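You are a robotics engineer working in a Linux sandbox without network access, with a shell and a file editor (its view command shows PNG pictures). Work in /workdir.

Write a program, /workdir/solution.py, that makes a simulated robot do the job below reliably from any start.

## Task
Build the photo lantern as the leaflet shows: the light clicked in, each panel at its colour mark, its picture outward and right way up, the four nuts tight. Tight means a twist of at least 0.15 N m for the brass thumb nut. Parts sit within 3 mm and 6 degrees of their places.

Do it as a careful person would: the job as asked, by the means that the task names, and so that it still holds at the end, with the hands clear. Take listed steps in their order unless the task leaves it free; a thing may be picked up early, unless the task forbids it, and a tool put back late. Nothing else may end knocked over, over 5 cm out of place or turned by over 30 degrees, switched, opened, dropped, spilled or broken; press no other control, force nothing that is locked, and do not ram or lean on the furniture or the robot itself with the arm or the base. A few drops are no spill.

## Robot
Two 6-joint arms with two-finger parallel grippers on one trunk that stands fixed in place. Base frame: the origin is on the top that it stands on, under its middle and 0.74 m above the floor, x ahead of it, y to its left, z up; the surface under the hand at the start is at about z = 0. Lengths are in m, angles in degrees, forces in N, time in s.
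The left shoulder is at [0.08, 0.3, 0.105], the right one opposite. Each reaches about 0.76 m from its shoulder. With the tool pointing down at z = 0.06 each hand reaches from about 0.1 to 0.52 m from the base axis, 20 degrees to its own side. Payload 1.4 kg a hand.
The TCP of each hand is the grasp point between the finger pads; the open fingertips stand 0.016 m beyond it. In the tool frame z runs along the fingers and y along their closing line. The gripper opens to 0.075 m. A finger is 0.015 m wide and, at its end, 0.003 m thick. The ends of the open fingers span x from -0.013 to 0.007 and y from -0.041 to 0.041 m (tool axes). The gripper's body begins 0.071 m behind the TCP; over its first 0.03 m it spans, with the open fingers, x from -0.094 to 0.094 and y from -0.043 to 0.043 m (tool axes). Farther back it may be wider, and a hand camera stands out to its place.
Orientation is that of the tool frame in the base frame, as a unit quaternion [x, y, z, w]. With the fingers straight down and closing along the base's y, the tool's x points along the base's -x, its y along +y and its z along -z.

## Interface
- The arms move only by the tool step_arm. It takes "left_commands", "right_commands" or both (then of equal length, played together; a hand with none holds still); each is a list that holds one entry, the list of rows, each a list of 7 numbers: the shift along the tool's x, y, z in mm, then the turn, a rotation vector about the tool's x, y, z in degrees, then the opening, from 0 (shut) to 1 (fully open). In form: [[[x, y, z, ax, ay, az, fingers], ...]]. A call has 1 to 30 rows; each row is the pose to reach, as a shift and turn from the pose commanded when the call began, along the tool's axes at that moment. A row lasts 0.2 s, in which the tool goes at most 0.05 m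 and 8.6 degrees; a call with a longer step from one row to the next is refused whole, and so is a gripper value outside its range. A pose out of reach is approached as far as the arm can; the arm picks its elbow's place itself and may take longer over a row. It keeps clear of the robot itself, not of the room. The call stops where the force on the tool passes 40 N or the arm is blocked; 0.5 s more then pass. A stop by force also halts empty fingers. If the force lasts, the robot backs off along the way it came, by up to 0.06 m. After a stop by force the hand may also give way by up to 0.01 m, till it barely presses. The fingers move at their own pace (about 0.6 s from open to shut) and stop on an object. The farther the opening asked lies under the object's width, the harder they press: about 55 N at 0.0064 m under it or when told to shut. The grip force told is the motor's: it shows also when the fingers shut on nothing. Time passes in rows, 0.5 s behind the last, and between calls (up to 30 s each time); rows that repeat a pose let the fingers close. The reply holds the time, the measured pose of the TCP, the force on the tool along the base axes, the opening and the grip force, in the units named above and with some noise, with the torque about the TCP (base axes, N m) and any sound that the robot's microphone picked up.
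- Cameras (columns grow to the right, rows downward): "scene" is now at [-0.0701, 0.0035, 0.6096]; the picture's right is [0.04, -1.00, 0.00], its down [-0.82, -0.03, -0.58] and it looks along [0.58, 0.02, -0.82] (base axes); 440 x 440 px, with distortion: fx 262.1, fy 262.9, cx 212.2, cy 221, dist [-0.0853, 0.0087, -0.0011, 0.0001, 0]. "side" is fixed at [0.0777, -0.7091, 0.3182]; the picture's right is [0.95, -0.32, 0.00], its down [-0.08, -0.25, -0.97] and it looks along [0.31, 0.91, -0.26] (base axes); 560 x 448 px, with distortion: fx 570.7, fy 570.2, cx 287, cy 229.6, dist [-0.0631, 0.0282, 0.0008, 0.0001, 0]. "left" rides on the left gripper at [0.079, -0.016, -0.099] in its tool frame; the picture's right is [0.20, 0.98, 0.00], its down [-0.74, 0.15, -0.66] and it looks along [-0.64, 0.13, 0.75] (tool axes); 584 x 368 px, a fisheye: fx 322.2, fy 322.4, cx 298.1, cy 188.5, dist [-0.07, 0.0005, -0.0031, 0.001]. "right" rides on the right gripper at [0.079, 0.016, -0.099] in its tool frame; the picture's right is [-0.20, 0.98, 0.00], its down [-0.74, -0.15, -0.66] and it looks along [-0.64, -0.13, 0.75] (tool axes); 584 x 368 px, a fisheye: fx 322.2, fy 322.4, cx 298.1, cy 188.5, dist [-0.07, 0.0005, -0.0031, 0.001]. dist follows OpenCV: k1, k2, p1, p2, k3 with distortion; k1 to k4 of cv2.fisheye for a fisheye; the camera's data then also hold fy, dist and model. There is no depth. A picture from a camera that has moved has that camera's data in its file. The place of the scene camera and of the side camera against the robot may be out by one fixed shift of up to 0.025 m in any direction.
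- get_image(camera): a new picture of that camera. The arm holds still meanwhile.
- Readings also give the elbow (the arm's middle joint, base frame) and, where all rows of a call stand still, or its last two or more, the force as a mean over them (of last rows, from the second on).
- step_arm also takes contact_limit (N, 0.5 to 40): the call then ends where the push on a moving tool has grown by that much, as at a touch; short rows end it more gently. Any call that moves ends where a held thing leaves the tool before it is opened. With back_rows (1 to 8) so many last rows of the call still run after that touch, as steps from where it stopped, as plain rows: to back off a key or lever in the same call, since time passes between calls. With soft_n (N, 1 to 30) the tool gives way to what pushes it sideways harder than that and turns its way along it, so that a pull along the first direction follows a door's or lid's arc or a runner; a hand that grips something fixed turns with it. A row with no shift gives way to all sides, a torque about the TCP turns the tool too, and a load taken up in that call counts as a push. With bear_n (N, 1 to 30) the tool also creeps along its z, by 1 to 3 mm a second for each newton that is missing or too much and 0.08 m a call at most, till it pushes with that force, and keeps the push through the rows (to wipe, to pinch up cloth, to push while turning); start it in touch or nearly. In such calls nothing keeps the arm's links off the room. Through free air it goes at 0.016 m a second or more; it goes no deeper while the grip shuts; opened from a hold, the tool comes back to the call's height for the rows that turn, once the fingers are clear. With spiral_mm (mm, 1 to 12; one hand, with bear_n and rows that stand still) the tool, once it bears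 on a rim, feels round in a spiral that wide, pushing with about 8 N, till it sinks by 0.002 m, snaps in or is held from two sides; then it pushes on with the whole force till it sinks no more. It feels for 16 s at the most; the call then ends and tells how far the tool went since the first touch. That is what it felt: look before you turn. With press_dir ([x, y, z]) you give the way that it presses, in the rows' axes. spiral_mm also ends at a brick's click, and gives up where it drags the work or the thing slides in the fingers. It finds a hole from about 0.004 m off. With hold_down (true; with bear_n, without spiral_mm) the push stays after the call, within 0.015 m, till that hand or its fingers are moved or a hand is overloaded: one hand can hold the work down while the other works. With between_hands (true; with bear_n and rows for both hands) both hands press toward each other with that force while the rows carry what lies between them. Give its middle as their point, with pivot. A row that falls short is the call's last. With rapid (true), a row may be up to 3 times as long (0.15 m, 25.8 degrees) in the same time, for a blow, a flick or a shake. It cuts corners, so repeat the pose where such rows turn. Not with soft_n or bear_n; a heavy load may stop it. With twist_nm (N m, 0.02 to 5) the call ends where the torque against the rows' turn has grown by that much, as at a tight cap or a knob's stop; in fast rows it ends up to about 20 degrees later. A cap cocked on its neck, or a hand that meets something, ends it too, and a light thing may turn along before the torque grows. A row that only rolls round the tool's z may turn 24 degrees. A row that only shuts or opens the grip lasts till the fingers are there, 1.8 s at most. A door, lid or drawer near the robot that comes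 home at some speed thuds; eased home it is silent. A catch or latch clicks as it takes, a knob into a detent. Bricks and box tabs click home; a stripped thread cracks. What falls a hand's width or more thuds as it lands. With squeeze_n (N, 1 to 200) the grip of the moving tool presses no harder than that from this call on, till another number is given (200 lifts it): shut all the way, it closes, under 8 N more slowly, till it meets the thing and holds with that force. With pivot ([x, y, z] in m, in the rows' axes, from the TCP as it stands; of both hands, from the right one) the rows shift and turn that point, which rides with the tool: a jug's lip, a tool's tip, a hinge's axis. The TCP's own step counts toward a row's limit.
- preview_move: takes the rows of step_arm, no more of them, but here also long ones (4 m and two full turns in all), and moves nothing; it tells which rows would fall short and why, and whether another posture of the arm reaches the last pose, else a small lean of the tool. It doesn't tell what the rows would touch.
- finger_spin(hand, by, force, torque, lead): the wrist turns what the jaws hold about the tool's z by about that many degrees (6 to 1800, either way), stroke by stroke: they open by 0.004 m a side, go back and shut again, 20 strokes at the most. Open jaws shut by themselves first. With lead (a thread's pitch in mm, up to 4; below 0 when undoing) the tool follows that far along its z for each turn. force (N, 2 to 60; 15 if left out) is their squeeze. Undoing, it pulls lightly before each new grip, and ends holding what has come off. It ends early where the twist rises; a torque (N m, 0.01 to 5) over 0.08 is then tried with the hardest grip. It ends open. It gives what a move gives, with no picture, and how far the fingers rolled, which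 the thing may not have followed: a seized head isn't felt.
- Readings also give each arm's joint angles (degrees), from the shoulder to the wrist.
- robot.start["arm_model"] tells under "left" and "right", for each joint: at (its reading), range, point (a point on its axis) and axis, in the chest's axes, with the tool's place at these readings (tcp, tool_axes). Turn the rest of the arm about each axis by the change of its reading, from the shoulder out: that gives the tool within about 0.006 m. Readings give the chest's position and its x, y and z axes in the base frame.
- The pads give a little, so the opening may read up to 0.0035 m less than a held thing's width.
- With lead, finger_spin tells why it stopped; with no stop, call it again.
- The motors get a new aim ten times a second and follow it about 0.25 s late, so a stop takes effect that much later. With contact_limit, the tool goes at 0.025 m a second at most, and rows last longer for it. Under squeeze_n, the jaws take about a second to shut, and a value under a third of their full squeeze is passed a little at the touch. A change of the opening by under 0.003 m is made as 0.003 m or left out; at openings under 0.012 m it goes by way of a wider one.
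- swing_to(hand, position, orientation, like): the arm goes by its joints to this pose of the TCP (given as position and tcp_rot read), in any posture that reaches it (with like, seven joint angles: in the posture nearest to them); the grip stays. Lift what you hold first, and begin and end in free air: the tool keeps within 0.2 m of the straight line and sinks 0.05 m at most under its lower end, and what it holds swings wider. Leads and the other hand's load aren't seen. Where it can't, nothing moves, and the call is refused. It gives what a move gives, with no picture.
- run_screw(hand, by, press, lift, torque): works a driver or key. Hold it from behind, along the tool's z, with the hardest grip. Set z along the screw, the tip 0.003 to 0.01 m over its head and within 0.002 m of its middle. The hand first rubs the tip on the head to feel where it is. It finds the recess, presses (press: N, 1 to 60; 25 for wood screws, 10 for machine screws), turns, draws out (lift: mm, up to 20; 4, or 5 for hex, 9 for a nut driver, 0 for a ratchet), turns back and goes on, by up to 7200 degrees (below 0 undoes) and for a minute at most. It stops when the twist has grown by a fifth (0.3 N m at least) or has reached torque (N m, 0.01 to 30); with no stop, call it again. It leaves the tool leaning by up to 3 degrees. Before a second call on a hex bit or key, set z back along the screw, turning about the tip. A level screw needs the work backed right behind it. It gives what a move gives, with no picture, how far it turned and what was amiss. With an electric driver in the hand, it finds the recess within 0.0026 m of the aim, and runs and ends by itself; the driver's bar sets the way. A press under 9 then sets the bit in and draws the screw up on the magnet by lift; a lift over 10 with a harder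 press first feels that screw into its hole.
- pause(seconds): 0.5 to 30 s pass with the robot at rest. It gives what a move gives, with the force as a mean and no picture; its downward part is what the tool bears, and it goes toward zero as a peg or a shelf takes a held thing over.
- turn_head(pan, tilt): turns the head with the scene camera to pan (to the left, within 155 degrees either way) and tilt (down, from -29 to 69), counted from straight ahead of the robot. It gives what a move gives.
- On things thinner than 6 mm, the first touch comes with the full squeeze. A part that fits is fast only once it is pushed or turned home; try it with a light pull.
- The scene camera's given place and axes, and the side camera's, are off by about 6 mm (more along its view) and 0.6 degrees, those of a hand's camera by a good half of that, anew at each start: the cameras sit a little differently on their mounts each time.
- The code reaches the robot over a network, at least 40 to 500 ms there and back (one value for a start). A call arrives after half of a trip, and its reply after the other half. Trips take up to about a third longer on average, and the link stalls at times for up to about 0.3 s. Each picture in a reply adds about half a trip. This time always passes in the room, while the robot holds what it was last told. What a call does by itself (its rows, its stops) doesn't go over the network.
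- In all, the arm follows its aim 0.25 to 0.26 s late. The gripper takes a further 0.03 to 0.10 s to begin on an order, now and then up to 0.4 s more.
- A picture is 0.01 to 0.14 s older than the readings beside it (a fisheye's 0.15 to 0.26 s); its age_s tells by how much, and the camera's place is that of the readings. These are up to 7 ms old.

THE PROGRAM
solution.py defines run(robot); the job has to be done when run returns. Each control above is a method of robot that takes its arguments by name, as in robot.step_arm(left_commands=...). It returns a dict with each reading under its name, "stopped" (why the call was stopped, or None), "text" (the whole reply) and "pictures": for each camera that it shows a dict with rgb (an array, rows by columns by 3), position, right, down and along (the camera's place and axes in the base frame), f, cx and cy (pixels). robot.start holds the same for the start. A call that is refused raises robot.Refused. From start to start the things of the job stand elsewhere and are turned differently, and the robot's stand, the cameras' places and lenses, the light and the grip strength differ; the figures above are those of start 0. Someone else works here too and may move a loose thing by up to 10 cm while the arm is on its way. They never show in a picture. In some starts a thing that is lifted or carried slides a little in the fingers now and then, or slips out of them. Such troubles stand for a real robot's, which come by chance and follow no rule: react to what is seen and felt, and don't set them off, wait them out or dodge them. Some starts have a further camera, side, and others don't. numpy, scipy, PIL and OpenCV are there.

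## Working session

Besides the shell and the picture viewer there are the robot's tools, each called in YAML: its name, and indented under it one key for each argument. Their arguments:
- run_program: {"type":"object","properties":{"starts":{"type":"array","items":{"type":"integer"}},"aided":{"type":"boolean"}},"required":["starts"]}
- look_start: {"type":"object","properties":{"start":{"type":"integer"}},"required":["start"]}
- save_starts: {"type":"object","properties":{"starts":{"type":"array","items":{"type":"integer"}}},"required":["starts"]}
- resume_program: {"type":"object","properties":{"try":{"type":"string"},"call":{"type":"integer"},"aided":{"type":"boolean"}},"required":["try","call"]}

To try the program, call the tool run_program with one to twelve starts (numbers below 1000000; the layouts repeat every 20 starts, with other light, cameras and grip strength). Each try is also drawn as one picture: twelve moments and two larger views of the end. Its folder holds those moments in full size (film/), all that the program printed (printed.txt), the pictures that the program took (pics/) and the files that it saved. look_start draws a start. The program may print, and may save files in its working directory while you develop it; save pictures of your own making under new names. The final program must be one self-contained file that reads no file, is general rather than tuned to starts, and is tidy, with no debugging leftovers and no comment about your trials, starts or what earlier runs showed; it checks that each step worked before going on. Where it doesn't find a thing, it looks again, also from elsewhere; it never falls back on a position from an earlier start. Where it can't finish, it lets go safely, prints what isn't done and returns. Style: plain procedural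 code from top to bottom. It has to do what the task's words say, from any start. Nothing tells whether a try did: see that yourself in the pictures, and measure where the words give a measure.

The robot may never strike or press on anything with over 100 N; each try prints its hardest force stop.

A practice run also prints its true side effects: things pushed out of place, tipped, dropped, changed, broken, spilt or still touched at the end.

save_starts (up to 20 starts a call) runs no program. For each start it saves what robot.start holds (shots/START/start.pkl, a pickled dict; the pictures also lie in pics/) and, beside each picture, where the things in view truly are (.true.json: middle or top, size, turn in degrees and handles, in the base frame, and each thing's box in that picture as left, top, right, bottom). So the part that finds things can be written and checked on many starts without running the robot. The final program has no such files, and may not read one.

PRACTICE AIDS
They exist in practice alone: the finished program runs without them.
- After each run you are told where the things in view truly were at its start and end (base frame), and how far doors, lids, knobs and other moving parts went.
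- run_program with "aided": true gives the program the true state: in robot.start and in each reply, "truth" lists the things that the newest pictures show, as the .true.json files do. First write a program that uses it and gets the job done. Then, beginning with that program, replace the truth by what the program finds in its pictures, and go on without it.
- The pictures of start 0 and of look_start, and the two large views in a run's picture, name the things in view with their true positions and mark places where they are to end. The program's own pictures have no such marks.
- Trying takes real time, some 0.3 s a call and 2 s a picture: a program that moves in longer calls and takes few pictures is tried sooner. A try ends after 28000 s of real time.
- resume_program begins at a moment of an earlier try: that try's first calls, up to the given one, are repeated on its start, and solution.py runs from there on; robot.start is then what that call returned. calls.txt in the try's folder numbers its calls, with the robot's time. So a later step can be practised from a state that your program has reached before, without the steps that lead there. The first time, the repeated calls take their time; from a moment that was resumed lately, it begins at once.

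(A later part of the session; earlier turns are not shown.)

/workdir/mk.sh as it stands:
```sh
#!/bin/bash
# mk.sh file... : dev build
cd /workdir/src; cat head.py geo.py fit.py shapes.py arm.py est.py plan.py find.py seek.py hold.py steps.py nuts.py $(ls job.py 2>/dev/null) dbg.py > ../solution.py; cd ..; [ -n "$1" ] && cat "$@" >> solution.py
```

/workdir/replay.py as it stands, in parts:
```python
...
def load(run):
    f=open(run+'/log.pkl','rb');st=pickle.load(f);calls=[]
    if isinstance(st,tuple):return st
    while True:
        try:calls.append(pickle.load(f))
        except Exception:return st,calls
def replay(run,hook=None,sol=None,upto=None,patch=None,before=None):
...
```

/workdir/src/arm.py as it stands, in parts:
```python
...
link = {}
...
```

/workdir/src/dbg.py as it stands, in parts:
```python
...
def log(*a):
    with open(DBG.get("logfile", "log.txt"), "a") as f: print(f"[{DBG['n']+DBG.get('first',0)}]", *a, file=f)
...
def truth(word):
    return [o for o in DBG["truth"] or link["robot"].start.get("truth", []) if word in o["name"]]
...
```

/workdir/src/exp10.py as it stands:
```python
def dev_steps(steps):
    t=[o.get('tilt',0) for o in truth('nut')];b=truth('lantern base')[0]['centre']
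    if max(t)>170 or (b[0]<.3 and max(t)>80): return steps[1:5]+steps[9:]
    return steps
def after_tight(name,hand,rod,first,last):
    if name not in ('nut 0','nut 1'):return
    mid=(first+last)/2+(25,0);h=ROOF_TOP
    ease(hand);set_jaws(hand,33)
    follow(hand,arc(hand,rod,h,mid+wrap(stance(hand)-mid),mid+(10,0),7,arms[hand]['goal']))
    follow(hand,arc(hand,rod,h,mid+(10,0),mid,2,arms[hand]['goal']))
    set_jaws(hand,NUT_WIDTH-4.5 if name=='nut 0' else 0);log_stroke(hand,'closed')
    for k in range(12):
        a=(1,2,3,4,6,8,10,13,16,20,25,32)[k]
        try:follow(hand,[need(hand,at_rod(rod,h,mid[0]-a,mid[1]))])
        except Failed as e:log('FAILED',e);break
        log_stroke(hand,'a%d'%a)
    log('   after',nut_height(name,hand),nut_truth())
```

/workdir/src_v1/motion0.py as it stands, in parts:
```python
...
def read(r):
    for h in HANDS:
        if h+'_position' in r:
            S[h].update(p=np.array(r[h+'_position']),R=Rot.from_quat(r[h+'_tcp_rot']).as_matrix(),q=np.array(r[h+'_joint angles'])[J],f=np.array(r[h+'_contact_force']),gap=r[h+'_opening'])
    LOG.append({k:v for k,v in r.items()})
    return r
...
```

```bash
cd /workdir; cat src/seek.py; cat src/find.py; cat lg.py
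```

```text
# ---------------------------------------------------------------- finding the loose parts

CELL, MAP_HEIGHT = 2.0, 16.0
MAP = np.stack(np.meshgrid(np.arange(-260, 240, CELL), np.arange(-470, 471, CELL), indexing="ij"), -1)


def table_map(pic, T):
    """A picture with the kit at T in its camera, redrawn as a map of the table: red, green and blue."""
    image = sample(pic["rgb"], project(pic, carry(T, np.dstack([MAP, np.full(MAP.shape[:2], MAP_HEIGHT)]))))
    return cv2.split(image.astype(np.float32) + 6)


def shifted(image, x, y):
    return sample(image, np.indices(image.shape).transpose(1, 2, 0)[..., ::-1] + np.array([y, x]) / CELL)


def blob_score(image, radius, around):
    """How far round spots stand out from nearly all their surroundings."""
    outside = np.sort([shifted(cv2.GaussianBlur(image, (0, 0), 1.2), x, y) for x, y in ring(0, 0, around, 10)], 0)
    return cv2.GaussianBlur(image, (0, 0), radius / CELL / 2) - outside[-3]


def nut_score(red, green, blue):
    brass = (green - blue) / (green + blue) * np.clip((red / green - 1) * 8, 0, 1) * np.clip(green / red * 5 - 2, 0, 1)
    return blob_score(brass, 9, 20) / 0.16, 0 * red


def light_score(red, green, blue):
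    white = np.log(np.minimum(green, blue))
    return blob_score(np.maximum(white, np.median(white[90:200, 80:390])), 17, 33) / 0.3, 0 * red


def roof_score(red, green, blue):
    """How well a brown square, at its best turn, stands out along its rim."""
    brown = cv2.GaussianBlur(np.minimum((red - green) / (red + green), (green - blue) / (green + blue)), (0, 0), 1)
    scores = []
    for yaw in range(0, 90, 5):
        rim = [(R @ (54, y), R @ (66, y)) for R in (turn(yaw + k * 90)[:2, :2] for k in range(4)) for y in (-45, 0, 45)]
        total = sum(np.clip((shifted(brown, *a) - shifted(brown, *b)) / 0.05, -0.5, 1) for a, b in rim)
        scores.append(cv2.GaussianBlur(total / 7, (0, 0), 1.5))
    return np.max(scores, 0), np.argmax(scores, 0) * 5.0


# For each kind of loose part: its score, the height of what is seen of it, and its least distance to another.
LOOKS = {"roof": (roof_score, 6, 90), "light": (light_score, 19, 40), "nut": (nut_score, 13, 21)}


def ground_at(x, y, margin=0.0):
    """The height of the mat or the table."""
    return MAT_TOP if abs(x - 22.2) < 135 + margin and abs(y) < 320 + margin else 0.0


def spots_in(pic, T, score_of, height, apart):
    """The places (x, y, turn) at which a kind of part seems to lie, the likeliest first; known things don't count."""
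    score, yaw = score_of(*table_map(pic, T))
    known = [(thing["shape"], T @ place_of(name)) for name, thing in things.items() if name != "room"]
    eye = inv(T)[:3, 3]
    spots = []
    while score.max() > 1 and len(spots) < 8:
        cell = np.unravel_index(score.argmax(), score.shape)
        way = (*MAP[cell], MAP_HEIGHT) - eye
        point = eye + way * (ground_at(*MAP[cell], height) + height - eye[2]) / way[2]
        around = carry(T, np.c_[ring(*point[:2], height / 2, 8), np.full(8, point[2])])
        shown = in_picture(pic, project(pic, around)) & ~hidden(around, known, margin=1)
        if shown.sum() > 3 and distance(point[None], things["room"]["shape"]) > 0:
            spots.append(np.r_[point[:2], yaw[cell], score[cell]])
        score[np.linalg.norm(MAP - MAP[cell], axis=2) < apart] = 0
    return spots


def overview():
    """Swings both arms aside and takes a picture with the head's camera; gives it with the kit's pose in it."""
    for hand in HANDS:
        rest(hand, 40)
    pic = dict(link["robot"].get_image(camera="scene")["pictures"]["scene"])
    return pic, align_scene(pic)


def ways_to_lie(name, x, y, yaw):
    """The poses in which a part seen at x, y can rest, the usual one first."""
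    levels = dict.fromkeys(ground_at(x, y, margin) for margin in (0, 8, -8))
    if name == "roof":
        return [pose((x, y, ground_at(x, y, 20)), turn(yaw))]
    poses = [pose((x, y, z)) for z in levels]
    if name in NUTS:
        poses += [pose((x, y, z + NUT_HEIGHT), rot((180, 0, 0))) for z in levels]
        poses += [pose((x, y, z + NUT_WIDTH / 2), turn(way) @ rot((0, 90, 0))) @ pose((0, 0, -10))
                  for z in levels for way in range(0, 360, 30)]
        poses += [pose((x, y, z + 11.4), turn(way) @ rot((0, 52.5, 0))) @ pose((0, 0, -10.9))
                  for z in levels for way in range(0, 360, 30)]
    return poses


def put_loose(name, T):
    """Notes a part as lying at about T; it is surer of its height and slope than of its place."""
    shape, middle = (nut_shape(), 10) if name in NUTS else (light_shape(), 10) if name == "light" else (roof_shape(), 5)
    at_edge = ground_at(*T[:2, 3], shape["radius"] / 2) != ground_at(*T[:2, 3], -shape["radius"] / 2)
    slope = 4 if at_edge else 0.4
    spin = 3 if name == "roof" else 10 if abs(T[2, 2]) < 0.8 else 0.1
    R = np.kron(np.eye(2), T[:3, :3])
    put(name, T, R.T @ np.diag(np.square([4, 4, slope / 2, slope, slope, spin])) @ R, None, shape, (0, 0, middle))


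def kind_of(name):
    return name.split()[0]


def survey(names):
    """Notes where the head's camera shows the named loose parts; gives the likely spots for each kind."""
    pic, T = overview()
    spots = {}
    for name in names:
        things.pop(name, None)
    for kind, looks in LOOKS.items():
        sought = [name for name in names if kind_of(name) == kind]
        if sought:
            spots[kind] = spots_in(pic, T, *looks)
            log("   survey", kind, np.array(spots[kind]))  #DBG
            for name, spot in zip(sought, spots[kind]):
                put_loose(name, ways_to_lie(name, *spot[:3])[0])
    return spots


def inspect(name, spot):
    """Looks closely at a spot for the part and for the way it lies; True if it is there."""
    poses = ways_to_lie(name, *spot[:3])
    put_loose(name, poses[0])
    for hand in nearest_hands(spot):
        rest(other(hand))
        if not go_and_watch(hand, poses[0][:3, 3] + (0, 0, 12), [name], (), (150, 180, 220, 270, 330)):
            continue
        pic = look(hand)
        sight([pic], "board")
        blockers = all_but(blockers_for(hand), name)
        shares = []
        for T in poses:
            put_loose(name, T)
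            shares.append(match([(pic, blockers)], name)[0])
        log("   inspect", name, np.array(shares))  #DBG
        put_loose(name, poses[int(np.argmax(shares))])
        if max(shares) > 0.55 and sight([pic], name):
            return True
    return False


def view_from(hand, target):
    """A picture of the table round target from a hand's camera, with the kit's pose in it; None if out of reach."""
    rest(other(hand))
    for lean, away in ((12, 270), (25, 290), (40, 310), (55, 330)):
        try:
            travel(hand, view_pose(hand, target, facing(bearing(hand, target), lean), away), OPEN)
        except Failed:
            continue
        pic = look(hand)
        sight([pic], "board")
        return pic, inv(tool(hand) @ mount_of(hand))


def locate(name, loose):
    """Finds a part among the loose ones: with the head's camera, or else with the hands' from all round."""
    kind = kind_of(name)
    for target in (None, (-60, -170), (-60, 170), (70, -130), (70, 130), (-30, -330), (-30, 330), (-140, 0)):
        if target is None:
            spots = survey([name] + [part for part in loose if part != name])[kind]
        else:
            things.pop(name, None)
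            view = view_from(nearest_hands(target)[0], np.array([*target, MAT_TOP]))
            spots = spots_in(*view, *LOOKS[kind]) if view else []
        for spot in spots[:4]:
            for part in loose:
                if kind_of(part) == kind and part in things and np.hypot(*(place_of(part)[:2, 3] - spot[:2])) < 12:
                    del things[part]
            if inspect(name, spot):
                return
    things.pop(name, None)
    raise Failed("the %s wasn't found" % name)


def panels_by_colour():
    """Tells the panels apart with the head's camera and, while a doubt is left, with the hands'."""
    face = np.array([(0, y, z) for y in np.linspace(-36, 36, 19) for z in np.linspace(20, 85, 17)])
    counts = np.zeros((len(PANELS), len(SIDES)))
    for target in (None, (60, -150, 60), (60, -260, 60)):
        view = overview() if target is None else view_from("right", np.array(target))
        if view:
            pic, T = view
            masks = colour_masks(pic)
            parts = {name: (shape, T @ place) for name, (shape, place) in fixtures().items() if name != "room"}
            for k, name in enumerate(PANELS):
                points = carry(parts[name][1], face)
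                uv = project(pic, points)
                shown = in_picture(pic, uv) & ~hidden(points, all_but(parts, name), margin=2)
                counts[k] += [sample(masks[colour], uv[None])[0, shown].sum() for colour in SIDES]
        shares = counts / (counts.sum(1, keepdims=True) + 15)
        log("panel colours", shares.ravel())  #DBG
        colours_found = linear_sum_assignment(-shares)[1]
        if np.sort(shares[range(len(PANELS)), colours_found])[1] > 0.55:
            return {list(SIDES)[k]: name for k, name in zip(colours_found, PANELS)}
    raise Failed("the panels' colours couldn't be told apart")


# ---------------------------------------------------------------- finding the kit

def colour_masks(pic):
    """Where a picture shows each of the four colours of the marks and panels."""
    hue, saturation, light = cv2.split(cv2.cvtColor(pic["rgb"], cv2.COLOR_RGB2HSV).astype(int))
    masks = {"green": (hue > 38) & (hue < 88) & (saturation > 70),
             "blue": (hue > 98) & (hue < 130) & (saturation > 70),
             "red": ((hue < 6) | (hue > 170)) & (saturation > 140),
             "yellow": (hue > 18) & (hue < 33) & (saturation > 165)}
    return {colour: (mask & (light > 25)).astype(np.float32) for colour, mask in masks.items()}


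def mark_score(masks, pixels_of):
    """How well the four colour marks match, where pixels_of gives the pixels of a point of the base."""
    total = 0
    for colour, yaw in SIDES.items():
        mask = cv2.GaussianBlur(masks[colour], (0, 0), 1.2)
        on = sum(sample(mask, pixels_of(turn(yaw) @ (55.4, y, 26))) for y in np.linspace(-18, 18, 5)) / 5
        off = sum(sample(mask, pixels_of(turn(yaw) @ (x, y, 26))) for x in (36, 76) for y in (-10, 10)) / 4
        total = total + np.sqrt(np.maximum(on - off, 0))
    return total


def kit_in_scene(pic):
    """The base's pose in the robot's frame, roughly, from the head's camera; None if it isn't seen."""
    back, masks = inv(stated_pose(pic)), colour_masks(pic)
    grid = np.stack([*np.meshgrid(np.arange(120, 560, 4.0), np.arange(-300, 300, 4.0))], -1)
    grid = np.dstack([grid, 0 * grid[..., 0]])
    best = (1.6, None)
    for yaw in range(-42, 43, 6):
        score = mark_score(masks, lambda p: project(pic, carry(back, grid + turn(yaw) @ p)))
        if score.max() > best[0]:
            best = (score.max(), pose(grid.reshape(-1, 3)[score.argmax()], turn(yaw)))
    log("kit in scene", best[0], None if best[1] is None else six(best[1]))  #DBG
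    return best[1]


def align_scene(pic):
    """The kit's pose in the head's camera, from the edges of the board and the base."""
    T = inv(stated_pose(pic)) @ link["kit in scene"]
    views = [(pic, shape, lambda x: T @ nudge(x), []) for shape in (board_shape(), base_shape())]
    x, _, share, _ = fit(views, (8, 8, 12, 0.8, 0.8, 2), wide=True)
    log("   scene", share, x)  #DBG
    if share > 0.5:
        link["kit in scene"] = link["kit in scene"] @ nudge(x)
    return inv(stated_pose(pic)) @ link["kit in scene"]


def spot_base(pic):
    """Takes in where the colour marks lie in a hand's picture, however far from where they were expected."""
    hand = pic["hand"]
    shifts = np.stack(np.meshgrid(np.arange(-110, 111, 2.0), np.arange(-110, 111, 2.0)), -1)
    T = in_camera(hand, "base")
    score = mark_score(colour_masks(pic), lambda p: project(pic, carry(T, p)) + shifts)
    log("spot", hand, score.max(), shifts.reshape(-1, 2)[score.argmax()])  #DBG
    if score.max() < 1.8:
        return False
    found = project(pic, carry(T, (0, 0, 26))) + shifts.reshape(-1, 2)[score.argmax()]
    for noise in (20.0, 5.0):
        def pixel(x):
            return project(pic, carry(in_camera(hand, "base", x), (0, 0, 26)))
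        H = linearise(pixel, blocks_between(hand, "base"))
        condition(H, H @ belief["P"] @ H.T + noise ** 2 * np.eye(2), found - pixel(belief["x"]), np.zeros((2, 2)))
    return True


def sight_fingers(pic):
    """Learns from the open fingers in its picture how a hand's camera sits on its mount."""
    hand = pic["hand"]
    put("fingers", pose(), (0.5, 0.2, 0.5, 0.1, 0.1, 0.1), hand, open_fingers_shape(arms[hand]["gap"]))
    shape = things["fingers"]["shape"]
    T = in_camera(hand, "fingers")
    H = linearise(lambda x: six(inv(T) @ in_camera(hand, "fingers", x)), [hand + " mount", "fingers"])
    del things["fingers"]
    S = H @ belief["P"] @ H.T
    L = np.linalg.cholesky(S)
    z, cov, share, count = fit([(pic, shape, lambda z: T @ nudge(L @ z), [])], np.ones(6), reaches=(6, 4, 2), wide=True)
    log("   fingers", hand, share, count, L @ z)  #DBG
    if share > 0.75:
        condition(H, S, L @ z, L @ cov @ L.T)
    return share > 0.75


def calibrate(hand):
    """Learns an arm's errors from several views of the base."""
    side = SIDE_OF[hand]
    ahead = bearing(hand, (0, 0))
    good, mounted = 0, sight_fingers(dict(link["robot"].start["pictures"][hand], hand=hand))
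    for yaw, lean, spin, distance in ((0, 20, 0, 300), (10, 30, -45, 290), (-10, 30, 50, 290), (5, 14, 0, 250)):
        T = view_pose(hand, (0, 0, 26), facing(ahead + yaw * side, lean, spin * side), distance, 20)
        T[2, 3] = max(T[2, 3], 185)
        q, margin = reach(hand, T)
        if margin < 1:
            continue
        travel(hand, q)
        pic = look(hand)
        mounted = mounted or sight_fingers(pic)
        if good or spot_base(pic):
            good += bool(sight([pic], "base"))
            sight([pic], "board")
    log("calibrated", hand, good, *[value(hand + k) for k in (" mount", " joints", " foot")], value("kit"))  #DBG
    if good < 2:
        raise Failed("the base wasn't found with the %s hand's camera" % hand)


def find_kit(robot):
    set_up_arms(robot)
    kit = kit_in_scene(robot.start["pictures"]["scene"])
    link["kit in scene"] = kit
    align_scene(robot.start["pictures"]["scene"])
    set_up_belief(kit)
    put("base", pose(), np.full(6, 0.01), shape=base_shape(), middle=(0, 0, 50))
    put("board", pose(), (0.3, 0.3, 0.1, 0.03, 0.03, 0.1), shape=board_shape())
    put("room", pose(), np.zeros(6), shape=room_shape([foot_of("left"), foot_of("right"), from_robot()[:3, 3]]))
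    for k, pin in enumerate(PINS):
        put("post %d" % k, pose((*pin, MAT_TOP)), (0.8, 0.8, 0.2, 0.4, 0.4, 2), shape=post_shape(), middle=(0, 0, 45))
    for k, stand in enumerate(STANDS):
        put("panel %d" % k, pose((*stand, MAT_TOP), turn(180)), (1.2, 2, 0.2, 0.2, 2, 1), shape=panel_shape(),
            middle=(0, 0, 10))
    for hand in HANDS:
        now = tool(hand)
        glide(hand, pose(now[:3, 3] + (-6, 0, 45), rot((0, -12, 0)) @ now[:3, :3]), 20)
        follow(hand, joint_path(hand, arms[hand]["goal"], rest_joints(hand)))
    for hand in HANDS:
        calibrate(hand)
        rest(hand)
    put("room", pose(), np.zeros(6), shape=room_shape([foot_of("left"), foot_of("right"), from_robot()[:3, 3]]))


"""lg.py run first last [skipwords]: compact log"""
import sys,re
run,a,b=sys.argv[1],int(sys.argv[2]),int(sys.argv[3]);skip=sys.argv[4].split(',') if len(sys.argv)>4 else []
import glob,os
f=run if os.path.isfile(run) else glob.glob(f'runs/{run}*/log.txt')[0]
out=[];homes=[];n=0
for l in open(f):
    m=re.match(r'\[(\d+)\] +(.*)',l)
    if not m:
        if a<=n<=b and re.match(r'\S*(Error|Failed)',l):out.append(l.strip()[:150])
        continue
    n,t=int(m[1]),m[2]
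    if not a<=n<=b or any(w in t for w in skip+['route','Traceback']):continue
    if re.match(r'sight \w+ (base|board) ok',t) and 'allsight' not in skip:continue
    t=re.sub(r' +',' ',t).replace('[ ','[').replace(' ]',']').replace('out of reach, approached as far as the arm can','OOR')
    t=re.sub(r'(\d\.\d\d)\d+',r'\1',t)
    if t.startswith('home'):homes.append(t);continue
    if homes:out.append(f'  homes x{len(homes)}: {homes[-1]}');homes=[]
    if out and t[:30]==out[-1].split(' ',1)[-1][:30] and 'TEXT' in t:continue
    out.append(f'{n} {t[:150]}')
print('\n'.join(out[:int(os.environ.get('N',70))]))
```

```bash
cd /workdir; ls runs | tail -12; ls runs/016_start12; N=80 python3 lg.py 016_start12 0 400 sight,retake,watch,survey,scene | tail -70; tail -12 runs/016_start5/log.txt
```

```text
012_start1
013_start0
013_start4
014_start0
014_start4
015_start0
016_start0
016_start1
016_start12
016_start15
016_start2
016_start5
calls.txt
cp_kit.pkl
cp_light.pkl
cp_post1.pkl
cp_post2.pkl
film
film.png
log.pkl
log.txt
pics
printed.txt
solution.py
4 fingers left 0.91 66 [2.04 1.52 0.29 0.17 0.05 -0.14]
6 spot left 3.90 [-2. 10.]
12 calibrated left 4 [-1.27 -1.41 -0.28 -0.09 -0.07 0.18] [-0.08 -0.68 -0.06 2.16 -3.92 2.12] [0.34 -0.38 4.26 0.1 -0.42 0.05] [-9.12 -5.5 -0.13 -0.01 0.
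13 fingers right 0.94 68 [2.81 2.28 1.23 0.09 0.25 0.01]
16 spot right 3.97 [4. -6.]
21 calibrated right 3 [-1.75 -2.69 -0.91 -0.16 -0.34 -0.08] [0.29 -0.63 0.14 0.17 2.01 -1.5] [-1.51 0.38 2.78 -0.12 -0.31 -0.1] [-5.78 -6.43 -0.21 0. 0.0
22 CHECKPOINT kit t 42.1 cpu 5 17:39
25 panel colours [0. 0.91 0. 0. 0. 0. 0. 0.92 0.93 0. 0. 0. 0. 0. 0.9 0.]
28 inspect light [0.69]
28 grip light 1.0 left fingers [0.23 -0.11 -0.97] [-3.5 1.64 22.23]
34 arrived [0.53 0.59 -1.47 -0.04 -0.04 -0.21]
35 held at [-2.11 0.65 7.19] gap 42.5 [0.11 -0.05 -0.]
  homes x1: home 0 [-0.54 -0.63] z 4.9
46 MOVED light [0.37 -0.13 -0.16 1.49 2.68 -0.13]
  homes x2: home 2 [0.36 0.05] z 3.8
48 sank [-0.52 0.58 -1.63] [-1.2 -0.5 3.3]
51 light [-0.44 0.5 2.73 0.16 0.26 -0.01]
53 on light [0.62 -0.82 1.88 -0.41 -0.27 -0.05]
54 press 12 [-1.11 -0.41 0.51 -0.3 0.27 0.02] [1.6 -0.5 11.8]
55 TEXT ['heard: snap']
55 press 19 [-3.73 -0.13 -1.69 0. 1.01 -0.1] [1.1 0. 18.3]
60 PLACED light 0.74 [-0.06 -0.2 0.81 0.02 1.03 -0.07]
60 CHECKPOINT light t 114.2 cpu 13 17:40
60 grip post 1 1.0 left fingers [0.47 0. -0.88] [-5.29 0. 69.68]
67 arrived [-0.26 -0.56 -0.56 0.2 -0.05 -0.14]
68 held at [-1.88 -0.56 7.11] gap 19.5 [-0.2 0. 0.15]
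  homes x5: home 4 [-0.77 -0.55] z 2.3
81 sank [-1.03 0.31 -7.03] [-0.4 1. -1.4]
82 lower 64.96 [0.89 -0.12 63.16 0. 0.1 -0.05] [0.7 -0.7 -1.] 0
83 lower 31.16 [0.9 -0.07 30.52 -0.27 -0. 0.07] [1.1 -1.4 0.6] 0
84 lower 0 [0.48 -0.23 -0.91 -0.13 0.19 0.15] [-1.2 0.4 0.2] 0
89 PLACED post 1 0.91 [0.21 -0.16 -0.29 0.03 0.02 0.16]
89 CHECKPOINT post1 t 171.9 cpu 18 17:41
89 grip post 2 1.0 left fingers [0.37 0. -0.93] [-4.66 0. 70.2]
96 arrived [-0.03 1.16 -1.31 0.03 -0.12 -0.03]
97 held at [-1.93 1.13 7.78] gap 19.5 [-0. 0. 0.01]
  homes x3: home 2 [0.54 -0.35] z 5.5
108 sank [-0.54 0.19 -9.28] [-1.1 0.3 -0.6]
109 lower 62.71 [1. -0.53 61.39 -0.29 -0.29 0.11] [0.6 -0.5 0.] 0
110 lower 29.38 [0.37 -0.4 28.54 -0.16 -0.31 -0.04] [-0.4 -0.3 -1.1] 0
111 lower 0 [0.87 -0.57 -0.24 -0.11 -0.2 0.01] [0.2 -0.4 -0.1] 0
116 PLACED post 2 0.76 [-0.02 -0.24 0.25 -0.04 0.08 -0.13]
116 CHECKPOINT post2 t 223.3 cpu 23 17:42
116 grip post 0 1.0 left fingers [0.37 0. -0.93] [-4.66 0. 70.2]
123 arrived [0.92 -0.68 -1.02 0.02 -0.17 0.27]
124 held at [-2.62 -0.62 7.84] gap 19.5 [-0.03 0. -0.28]
126 TEXT ['heard: thud', 'stopped in row 12 (left hand): the held thing left the tool; the commanded pose is now the measured one']
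127 took up aim [0.1 -0.03 0.01 -0.04 0.01 -0.02]
127 FAILED the left arm was stopped: stopped in row 12 (left hand): the held thing left the tool; the commanded pose is now the measured one
127 LOST post 0
<run_path>.Failed: the left arm was stopped: stopped in row 12 (left hand): the held thing left the tool; the commanded pose is now the measured one
<run_path>.Failed: the post 0 left the fingers
    try: main(rec); log("FINISHED", DBG["time"])
         ~~~~^^^^^
  File "solution.py", line 2345, in main
    build(robot, [0] * 20)
    ~~~~~^^^^^^^^^^^^^^^^^
  File "solution.py", line 2293, in build
    steps = dev_steps(steps)  #DBG
  File "solution.py", line 2352, in dev_steps
    t=[o.get('tilt',0) for o in truth('nut')];b=truth('lantern base')[0]['centre']
                                                ~~~~~~~~~~~~~~~~~~~~~^^^
IndexError: list index out of range
```

```bash
cd /workdir; ls runs/016_start12/film runs/016_start12/pics | head -80; tail -8 runs/016_start12/calls.txt; cat runs/016_start12/printed.txt | tail
```

```text
runs/016_start12/film:
00_0s.png
01_18s.png
02_38s.png
03_48s.png
04_61s.png
05_85s.png
06_104s.png
07_127s.png
08_156s.png
09_177s.png
10_210s.png
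11_247s.png

runs/016_start12/pics:
000_left.json
000_left.png
000_right.json
000_right.png
000_scene.json
000_scene.png
000_side.json
000_side.png
007_left.json
007_left.png
010_left.json
010_left.png
013_left.json
013_left.png
015_left.json
015_left.png
019_right.json
019_right.png
020_right.json
020_right.png
023_right.json
023_right.png
024_right.json
024_right.png
026_right.json
026_right.png
032_scene.json
032_scene.png
033_scene.json
033_scene.png
036_left.json
036_left.png
039_left.json
039_left.png
044_left.json
044_left.png
049_left.json
049_left.png
053_left.json
053_left.png
054_right.json
054_right.png
058_left.json
058_left.png
059_right.json
059_right.png
075_left.json
075_left.png
076_right.json
076_right.png
080_left.json
080_left.png
085_left.json
085_left.png
091_left.json
091_left.png
092_right.json
092_right.png
096_left.json
096_left.png
097_right.json
097_right.png
110_left.json
110_left.png
111_right.json
120 234.7 s step_arm
121 236.4 s step_arm
122 238.4 s step_arm
123 238.6 s get_image
124 240.5 s step_arm
125 242.2 s step_arm
126 245.6 s step_arm
127 246.5 s swing_to
ENDED Failed('the post 0 left the fingers')
```

View /workdir/runs/016_start12/film.png

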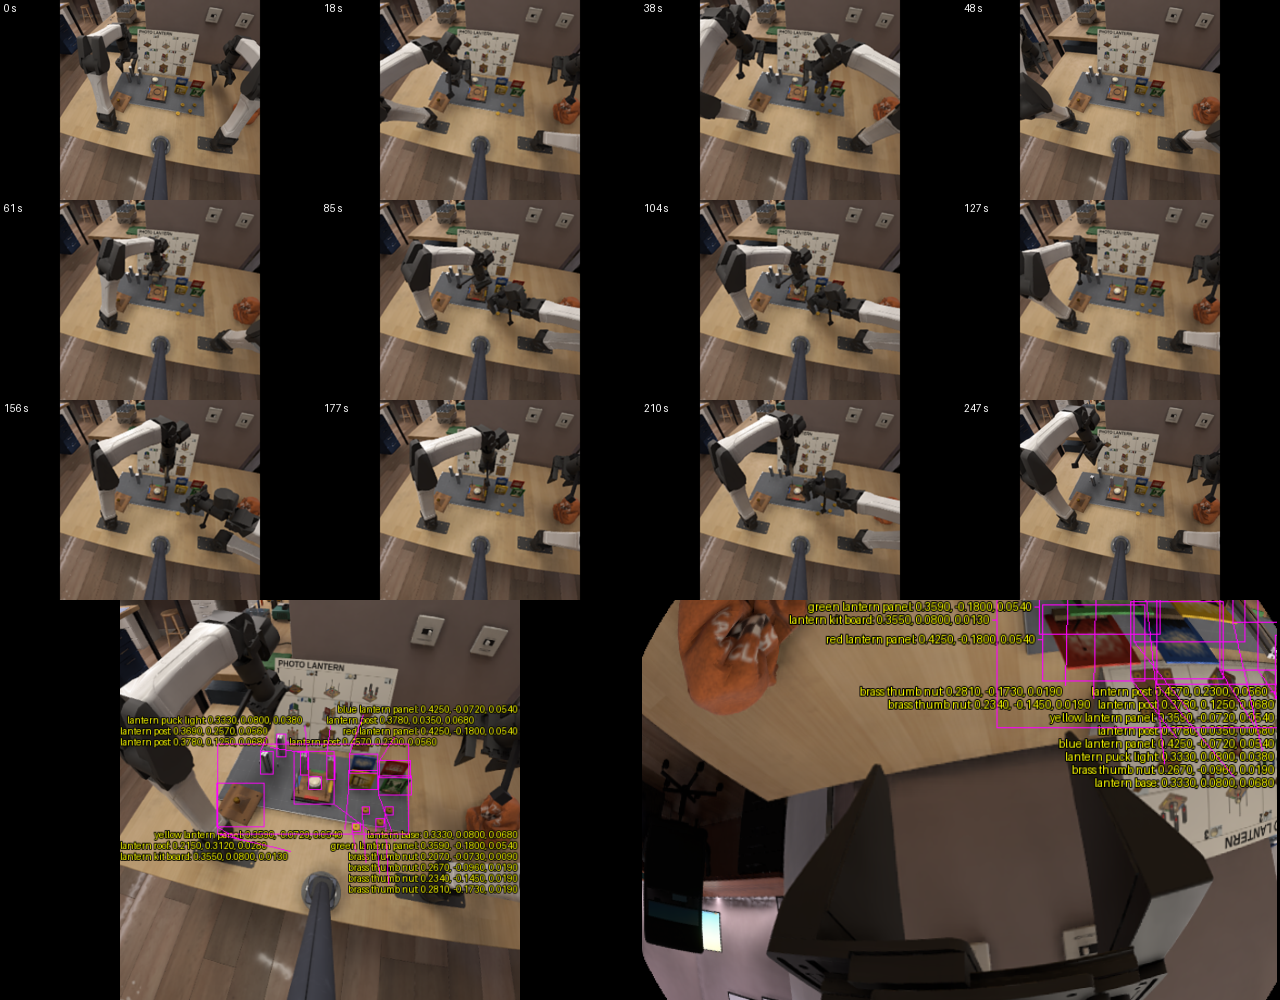

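```bash
cd /workdir; cat replay.py; cat env.py; python3 - <<'E'
import replay, numpy as np
np.set_printoptions(suppress=True,precision=3,linewidth=200)
d=replay.load('runs/016_start12/log.pkl') if True else None
print(type(d), len(d))
E
```

```text
"""replay(run_dir, hook=None, sol=None, upto=None): runs the run's solution.py (or sol) against the recorded replies. returns globals"""
import sys,pickle,numpy as np,os
class End(BaseException):pass
def load(run):
    f=open(run+'/log.pkl','rb');st=pickle.load(f);calls=[]
    if isinstance(st,tuple):return st
    while True:
        try:calls.append(pickle.load(f))
        except Exception:return st,calls
def replay(run,hook=None,sol=None,upto=None,patch=None,before=None):
    run=os.path.abspath(run);g={};f=sol or run+'/solution.py';exec(compile(open(f).read(),f,'exec'),g)
    st,calls=load(run)
    os.makedirs('/tmp/replay',exist_ok=True);g['DBG']['logfile']='/tmp/replay/log.txt';open('/tmp/replay/log.txt','w')
    g['DBG']['hook']=(lambda *a:hook(g,*a)) if hook else (lambda *a:None)
    class R:
        start=st;Refused=ValueError;i=0
        def __getattr__(s,k):
            def call(**kw):
                if R.i>=len(calls) or (upto and R.i+g['DBG'].get('first',0)>=upto):raise End()
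                if before:before(g,R.i+g['DBG'].get('first',0),k,kw)
                c=calls[R.i];R.i+=1
                if c[0]!=k:print('replay diverges at',R.i,k,c[0]);raise End()
                return c[2]
            return call
    if patch:patch(g)
    cwd=os.getcwd();os.chdir('/tmp/replay')
    rec=g['Recorder'](R());g['link']['robot']=rec
    try:g['main'](rec)
    except End:pass
    finally:os.chdir(cwd)
    return g
"""setup(n): namespace of solution.py with the kit of layout n placed, no robot"""
import pickle,json,numpy as np
exec(compile(open('/workdir/solution.py').read(),'solution.py','exec'))
DBG['logfile']='/dev/null'
def setup(n):
    st=pickle.load(open(f'/workdir/shots/{n}/start.pkl','rb'))
    st['truth']=json.load(open(f'/workdir/shots/{n}/pics/000_scene.true.json'))['things']
    class R: start=st
    things.clear();belief.update(x=np.zeros(0),P=np.zeros((0,0)),blocks={})
    set_up_arms(R);b=[o for o in st['truth'] if o['name']=='lantern base'][0]['centre']
    set_up_belief(pose((b[0]*1000,b[1]*1000,0)))
    put("base", pose(), np.full(6, 0.01), shape=base_shape(), middle=(0, 0, 50))
    put("board", pose(), np.zeros(6), shape=board_shape())
    put("room", pose(), np.zeros(6), shape=room_shape([foot_of("left"), foot_of("right"), from_robot()[:3, 3]]))
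    for h in HANDS:
        arms[h]['q']=rest_joints(h);arms[h]['goal']=arms[h]['q'].copy();arms[h]['slack']=arms[h]['q'].copy()
    return st
def lantern():
    for n,rod in zip(POSTS,RODS):put(n,pose((*rod,FLOOR)),np.zeros(6),shape=post_shape())
    for n,c in zip(PANELS,SIDES):put(n,pose(R=turn(SIDES[c]))@pose((45,0,BASE_TOP)),np.zeros(6),shape=panel_shape())
    put('roof',pose((0,0,POST_TOP)),np.zeros(6),shape=roof_shape())Traceback (most recent call last):
  File "<stdin>", line 3, in <module>
  File "/workdir/replay.py", line 5, in load
    f=open(run+'/log.pkl','rb');st=pickle.load(f);calls=[]
NotADirectoryError: [Errno 20] Not a directory: 'runs/016_start12/log.pkl/log.pkl'
```

```bash
cd /workdir; python3 - <<'E'
import replay, numpy as np
np.set_printoptions(suppress=True,precision=3,linewidth=200)
st,calls=replay.load('runs/016_start12')
for i in (123,124,125,126):
    k,kw,r=calls[i]
    print(i+1,k)
    if k=='step_arm':print(np.array(kw['left_commands'][0])[:,:7].round(1)[:20])
    print(r['text'][:900] if i==125 else (r['time'],r['left_position'],r['left_opening']))
    print([ (o['name'],o['centre'],o.get('yaw'),o.get('tilt')) for o in r.get('truth',[]) if 'post' in o['name']])
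E
```

```text
124 step_arm
[[0. 0. 0. 0. 0. 0. 0.]
 [0. 0. 0. 0. 0. 0. 0.]
 [0. 0. 0. 0. 0. 0. 0.]]
(240.5, [0.4522, 0.3011, 0.0856], 0.0195)
[('lantern post', [0.457, 0.23, 0.056], -90.0, 0), ('lantern post', [0.378, 0.125, 0.068], -90.0, 0), ('lantern post', [0.457, 0.3, 0.056], -90.0, 1), ('lantern post', [0.378, 0.035, 0.068], -90.0, 0)]
125 step_arm
[[ -3.9   0.9  -9.1   0.    0.    0.1   0. ]
 [ -7.5   1.6 -17.3   0.   -0.3   0.1   0. ]
 [-10.5   2.2 -24.1   0.   -0.4   0.    0. ]
 [-13.3   2.7 -30.5   0.   -0.4   0.    0. ]
 [-13.3   2.7 -30.5   0.   -0.4   0.    0. ]]
(242.2, [0.4503, 0.3012, 0.1088], 0.0195)
[('lantern post', [0.457, 0.23, 0.056], -90.0, 0), ('lantern post', [0.378, 0.125, 0.068], -90.0, 0), ('lantern post', [0.454, 0.3, 0.078], -90.0, 1), ('lantern post', [0.378, 0.035, 0.068], -90.0, 0)]
126 step_arm
[[   2.4    0.5  -23.4    0.    -0.     0.1    0. ]
 [   6.5    0.9  -46.4    0.    -0.     0.1    0. ]
 [  12.     1.3  -69.4    0.1   -0.     0.2    0. ]
 [  19.     2.2  -92.1    0.1    0.     0.2    0. ]
 [  27.4    3.2 -114.6    0.1    0.     0.2    0. ]
 [  37.3    4.6 -136.7    0.1    0.1    0.2    0. ]
 [  37.3    4.6 -136.7    0.1    0.1    0.2    0. ]
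 [  34.1  -15.  -133.8    2.8    0.7    6.7    0. ]
 [  31.9  -34.3 -134.6    5.1    0.7   12.6    0. ]
 [  30.8  -53.8 -135.9    7.5    0.6   18.6    0. ]
 [  30.6  -73.5 -137.6    9.9    0.5   24.6    0. ]
 [  31.6  -93.4 -139.8   12.2    0.3   30.5    0. ]
 [  33.8 -113.4 -142.4   14.6    0.    36.5    0. ]
 [  37.  -133.4 -145.4   16.9   -0.3   42.4    0. ]
 [  41.5 -153.4 -148.9   19.3   -0.7   48.4    0. ]
 [  47.2 -173.3 -152.8   21.7   -1.1   54.3    0. ]
 [  54.  -193.1 -157.2   24.1   -1.6   60.2    0. ]
 [  62.2 -212.6 -162.1   26.5   -2.2   66.1    0. ]
 [  71.5 -231.7 -167.4   28.9   -2.8   72.     0. ]
 [  82.1 -250.4 -173.2   31.4   -3.5   77.8    0. ]]
time: 245.6
left_position: [0.3673, 0.2193, 0.2225]
left_tcp_rot: [0.243, 0.951, -0.004, 0.189]
left_contact_force: [1.5, -0.2, 0.9]
left_ft_torque: [0.06, 0.05, 0.02]
left_opening: 0.0
left_gripper_force: 35.7
left_joint angles: [16.6, 3.1, 0.0, 79.1, 76.1, 90.4, -12.1]
left_elbow: [0.0929, 0.2899, 0.369]
right_position: [0.3026, -0.3025, 0.2535]
right_tcp_rot: [0.015, 0.97, 0.02, 0.243]
right_contact_force: [-0.9, -1.0, -0.8]
right_ft_torque: [-0.02, -0.02, 0.0]
right_opening: 0.075
right_gripper_force: 0.0
right_joint angles: [-2.6, -15.4, 0.0, 89.1, 78.2, 87.0, -0.1]
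right_elbow: [0.01, -0.298, 0.3599]
left joints allow a turn about the tool's z of: [110.0, -140.0]
chest position: [-0.0001, -0.0, 0.1048]
chest axes: [[1.0, 0.0, 0.0], [0.0, 1.0, 0.0], [0.0, 0.0, 1.0]]
head pan, tilt: [10.8, 58.7]
heard: thud
stopped in row 12 (left hand): the held thing left the tool; the commanded po
[('lantern post', [0.457, 0.23, 0.056], -90.0, 0), ('lantern post', [0.378, 0.125, 0.068], -90.0, 0), ('lantern post', [0.37, 0.257, 0.056], -104.0, 1), ('lantern post', [0.378, 0.035, 0.068], -90.0, 0)]
127 swing_to
(246.5, [0.3674, 0.2198, 0.2224], 0.0)
[('lantern post', [0.457, 0.23, 0.056], -90.0, 0), ('lantern post', [0.378, 0.125, 0.068], -90.0, 0), ('lantern post', [0.369, 0.257, 0.056], -104.0, 0), ('lantern post', [0.378, 0.035, 0.068], -90.0, 0)]
```

```bash
cd /workdir; cat src/shapes.py; cat fk.sh; wc fake.py
```

```text
# ---------------------------------------------------------------- the kit and the gripper

# The kit's frame has its origin on the table under the middle of the base, and x toward the leaflet.
SIDES = {"green": 0, "blue": 90, "red": 180, "yellow": 270}
RODS = rect(0, 0, 45, 45)
PINS = rect(93, 185, 31, 35)
STANDS = rect(60.5, -206, 33, 54)
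MAT_TOP, FLOOR, BASE_TOP, RING_TOP, ROD_TOP = 10.0, 22.0, 25.3, 29.25, 126.0
POSTS, PANELS, NUTS = (["%s %d" % (kind, k) for k in range(4)] for kind in ("post", "panel", "nut"))
POST_HEIGHT, PANEL_HEIGHT, NUT_HEIGHT, NUT_WIDTH, ROOF_PLATE = 91.0, 87.7, 17.0, 22.9, 5.0
# A finger from its tip back: z, x of its sloping edge, y of its pad and y of its back.
FINGER_PROFILE = np.array([(14.7, -5.5, -0.15, 2.8), (0.5, -18.7, 0, 5.3), (-12.5, -30.4, 0.75, 7.65),
                           (-29.5, -46.1, 1.85, 14.75), (-44.5, -60, 2.8, 21)])
FINGER_FRONT = 5.5


def board_shape():
    shape = new_shape()
    add_outline(shape, rect(22.2, 0, 132.7, 317.5), MAT_TOP, DARK, 15)
    add_outline(shape, rect(0, 0, 67.9, 67.9), 17.9, DARK, 7, FAR)
    add_outline(shape, rect(0, 0, 67.9, 67.9), MAT_TOP, DARK, 7, NEAR)
    add_block(shape, rect(0, 0, 67.9, 67.9), MAT_TOP, 17.9)
    add_block(shape, rect(22, 0, 135, 320), 0, MAT_TOP - 0.3)
    for x, y in STANDS:
        add_block(shape, rect(x, y, 8, 30), MAT_TOP, 24)
    for x, y in PINS:
        add_block(shape, rect(x, y, 2, 2), MAT_TOP, 28)
    return shape


def room_shape(feet):
    """The table, the space that the leaflet takes behind the board, and the robot's own feet."""
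    shape = new_shape()
    add_block(shape, rect(0, 0, 900, 900), -30, -0.5)
    add_solid(shape, [(x, y, z) for x, z in ((174, 0), (310, 300), (480, 0)) for y in (-300, 300)])
    for (x, y, _), height in zip(feet, (130, 130, 600)):
        add_block(shape, ring(x, y, 58, 8), 0, height)
    return shape


def base_shape():
    shape = new_shape()
    for colour, yaw in SIDES.items():
        add_outline(shape, rect(55.4, 0, 5.45, 23.9) @ turn(yaw)[:2, :2].T, 26.3, TINTS[colour])
    add_outline(shape, rect(0, 0, 59.55, 59.55), BASE_TOP, WARM, 7, FAR)
    add_block(shape, rect(0, 0, 59.55, 59.55), MAT_TOP, BASE_TOP - 0.5)
    add_circle(shape, 0, 0, RING_TOP, 26.15, COOL, 24, FAR)
    add_circle(shape, 0, 0, BASE_TOP, 26.15, COOL, 24, NEAR)
    add_circle(shape, 0, 0, RING_TOP, 22.2, WARM, 24, NEAR)
    add_circle(shape, 0, 0, BASE_TOP, 22.2, WARM, 24, FAR)
    for x, y in RODS:
        add_barrel(shape, x, y, BASE_TOP, 112, 2, thin=True)
        add_barrel(shape, x, y, 112, ROD_TOP - 1, 2, thin=True)
    return shape


def light_shape():
    """Like every part, it has its origin in the middle of its foot."""
    shape = new_shape()
    add_circle(shape, 0, 0, 15.2, 21.95, ANY, 28)
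    add_circle(shape, 0, 0, 0, 21.95, ANY, 28)
    add_barrel(shape, 0, 0, 0, 15.2, 21.95)
    add_circle(shape, 0, 0, 20.1, 17.5, ANY, 16, NEAR)
    add_block(shape, ring(0, 0, 17), 15.2, 19.3)
    shape["domes"].append((19.5, 17.2, 3.0))
    return shape


def post_shape():
    """Its corners are bevelled, and each face has a dark slot."""
    shape = new_shape()
    top = np.array([0, 0, POST_HEIGHT])
    quarter = np.array([(10, 2.3, 0), (10, 9.3, 0), (9.3, 10, 0), (2.3, 10, 0), (2.3, 6.1, 0), (-2.3, 6.1, 0)])
    corners = []
    for R in map(turn, (0, 90, 180, 270)):
        points = quarter @ R.T
        corners += [points[1, :2], points[2, :2]]
        for k in (0, 2, 4):
            inward = unit(np.cross((0, 0, 1), points[k + 1] - points[k]))
            add_line(shape, points[k] + top, points[k + 1] + top, inward, ANY, 3, margin=0.4)
            if k < 4:
                add_line(shape, points[k], points[k + 1], (0, 0, 1), ANY, 3)
        for k, face in ((1, (1, 0, 0)), (1, (0.7, 0.7, 0)), (2, (0.7, 0.7, 0)), (2, (0, 1, 0))):
            add_line(shape, points[k], points[k] + top, -R @ face, ANY, 7, FAR)
        for y in (2.3, -2.3):
            add_line(shape, R @ (10, y, 0), R @ (10, y, 0) + top, R @ (0, -np.sign(y), 0), DARK, 9)
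    add_circle(shape, 0, 0, POST_HEIGHT, 2.8, DARK, 8)
    add_block(shape, corners, 0, POST_HEIGHT)
    return shape


def panel_shape():
    """Its picture faces along x."""
    shape = new_shape()
    add_box(shape, rect(0, 0, 1.45, 38.4), 0, PANEL_HEIGHT, ANY, 5)
    return shape


def roof_shape():
    shape = new_shape()
    add_box(shape, rect(0, 0, 59.7, 59.7), 0, ROOF_PLATE, ANY, 8)
    for x, y in RODS:
        add_circle(shape, x, y, ROOF_PLATE, 3.3, ANY, 10)
    add_outline(shape, rect(0, 0, 29, 29), ROOF_PLATE, ANY, 10)
    add_solid(shape, [(*c, ROOF_PLATE) for c in rect(0, 0, 28.5, 28.5)] + [(*c, 15) for c in rect(0, 0, 5, 5)])
    for z, r, side in ((36.1, 6.9, BOTH), (33.2, 9.95, BOTH), (23.3, 9.95, NEAR)):
        add_circle(shape, 0, 0, z, r, ANY, 12, side)
    add_barrel(shape, 0, 0, 23.3, 33.2, 9.95)
    add_block(shape, ring(0, 0, 6.5, 8), 15, 36)
    return shape


def nut_shape():
    shape = new_shape()
    for z, r in ((NUT_HEIGHT, 11.45), (7.1, 11.45), (0, 6.0)):
        add_circle(shape, 0, 0, z, r, ANY, 24 if r > 10 else 14)
    for z in (0, NUT_HEIGHT):
        add_circle(shape, 0, 0, z, 2.7, DARK, 8)
    add_barrel(shape, 0, 0, 7.1, NUT_HEIGHT, 11.45)
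    add_barrel(shape, 0, 0, 0, 7.1, 6.0)
    return shape


def open_fingers_shape(gap):
    """The silhouettes of both fingers, as a hand's own camera sees them when they are open."""
    shape = new_shape()
    for side in (1, -1):
        inner = [(x, side * (gap / 2 + pad), z) for z, x, pad, _ in FINGER_PROFILE[:4]]
        outer = [(FINGER_FRONT, side * (gap / 2 + back), z) for z, _, _, back in FINGER_PROFILE]
        for chain_of_points, way in ((inner, side), (outer, -side)):
            for a, b in zip(chain_of_points, chain_of_points[1:]):
                add_line(shape, a, b, (0, way, 0), ANY, 3.5)
        tip = (FINGER_FRONT, inner[0][1], inner[0][2])
        add_line(shape, tip, inner[0], (0, 0, -1), ANY, 3)
        add_line(shape, tip, outer[0], (0, 0, -1))
    return shape


def finger_shape(side):
    """In the tool's axes, with its pad at y = 0."""
    shape = new_shape()
    rows = [*FINGER_PROFILE, (-50, -94, 3, 24), (-62, -94, 3, 25)]
    for part in (rows[:3], rows[2:5], rows[4:]):
        add_solid(shape, [(x, side * y, z) for z, far, pad, back in part
                          for x in (FINGER_FRONT, far) for y in (pad, back)])
    return shape


def wrist_shape():
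    shape = new_shape()
    add_block(shape, rect(-44, 0, 50, 43), -87, -61)
    add_block(shape, ring(-44, 0, 32, 8), -200, -87)
    return shape


def camera_shape(y):
    shape = new_shape()
    add_solid(shape, [(x, y * k + dy, z) for x, k in ((-15, 0), (75, 1)) for dy in (-8, 8) for z in (-121, -108)])
    add_solid(shape, [(x, y + dy, z) for x, z in ((63, -113), (85, -93), (106, -113), (85, -134)) for dy in (-18, 18)])
    return shape


def joint_shape():
    """A ball that holds a joint's motor or a length of the forearm."""
    shape = new_shape()
    add_solid(shape, [(*c, z) for z, r in ((-48, 20), (-20, 50), (20, 50), (48, 20)) for c in ring(0, 0, r, 8)])
    shape["points"] = shape["points"][::6]
    return shape


#!/bin/bash
# fk.sh layouts...: dry runs, two at a time
export OMP_NUM_THREADS=1
printf '%s\n' "$@" | xargs -P2 -I{} sh -c "(timeout 400 python3 /workdir/fake.py {} 1 | head -2 | tr '\n' ' '; grep -E 'FAILED|grip|sweep|stand' /tmp/f{}/log.txt | sed -E 's/^\[[0-9]+\] //; s/(\.[0-9]{2})[0-9]+/\1/g; s/fingers.*//; s/grip //; s/(sweep \w+) \[ *(\S+) +(\S+) *\] \[ *(\S+).*/\1 \3 \2..\4/; s/ +/ /g' | tr '\n' '|'; echo) > /tmp/o{}.txt 2>&1"
for n in "$@"; do echo "== $n $(cat /tmp/o$n.txt)"; done
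  49  189 3409 fake.py
```

```bash
cd /workdir; for d in runs/016_*; do echo $d $(stat -c %y $d/log.txt | cut -c12-19) $(head -c 0 /dev/null; grep CHECKP $d/log.txt | head -1); done
python3 - <<'E'
import re
s=open('src/exp10.py').read()
s=s.replace("t=[o.get('tilt',0) for o in truth('nut')];b=truth('lantern base')[0]['centre']","T=link['robot'].start['truth'];t=[o.get('tilt',0) for o in T if 'nut' in o['name']]+[0];b=[o for o in T if o['name']=='lantern base'][0]['centre']")
open('src/exp10.py','w').write(s)
E
./mk.sh src/exp10.py; (while true; do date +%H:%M; free -m | sed -n 2p; top -bn1 -o %CPU | sed -n 8,11p; sleep 60; done > /tmp/mon.txt 2>&1 &) ; ./fk.sh 5
```

```text
runs/016_start0 17:39:29 [25] CHECKPOINT kit t 45.8 cpu 5 17:39
runs/016_start1 17:39:32 [24] CHECKPOINT kit t 46.7 cpu 5 17:39
runs/016_start12 17:42:53 [22] CHECKPOINT kit t 42.1 cpu 5 17:39
runs/016_start15 17:39:34 [24] CHECKPOINT kit t 50.6 cpu 5 17:39
runs/016_start2 17:39:51 [22] CHECKPOINT kit t 37.4 cpu 4 17:39
runs/016_start5 17:39:58 [23] CHECKPOINT kit t 45.7 cpu 5 17:39
== 5 ENDED Failed("the roof wasn't found") time 362 calls 220 post 1 1.0 left |post 2 1.0 left |post 0 1.0 left |post 3 1.0 left |FAILED the roof wasn't found|FAILED the roof wasn't found|FAILED the roof wasn't found|FAILED the roof wasn't found|
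```

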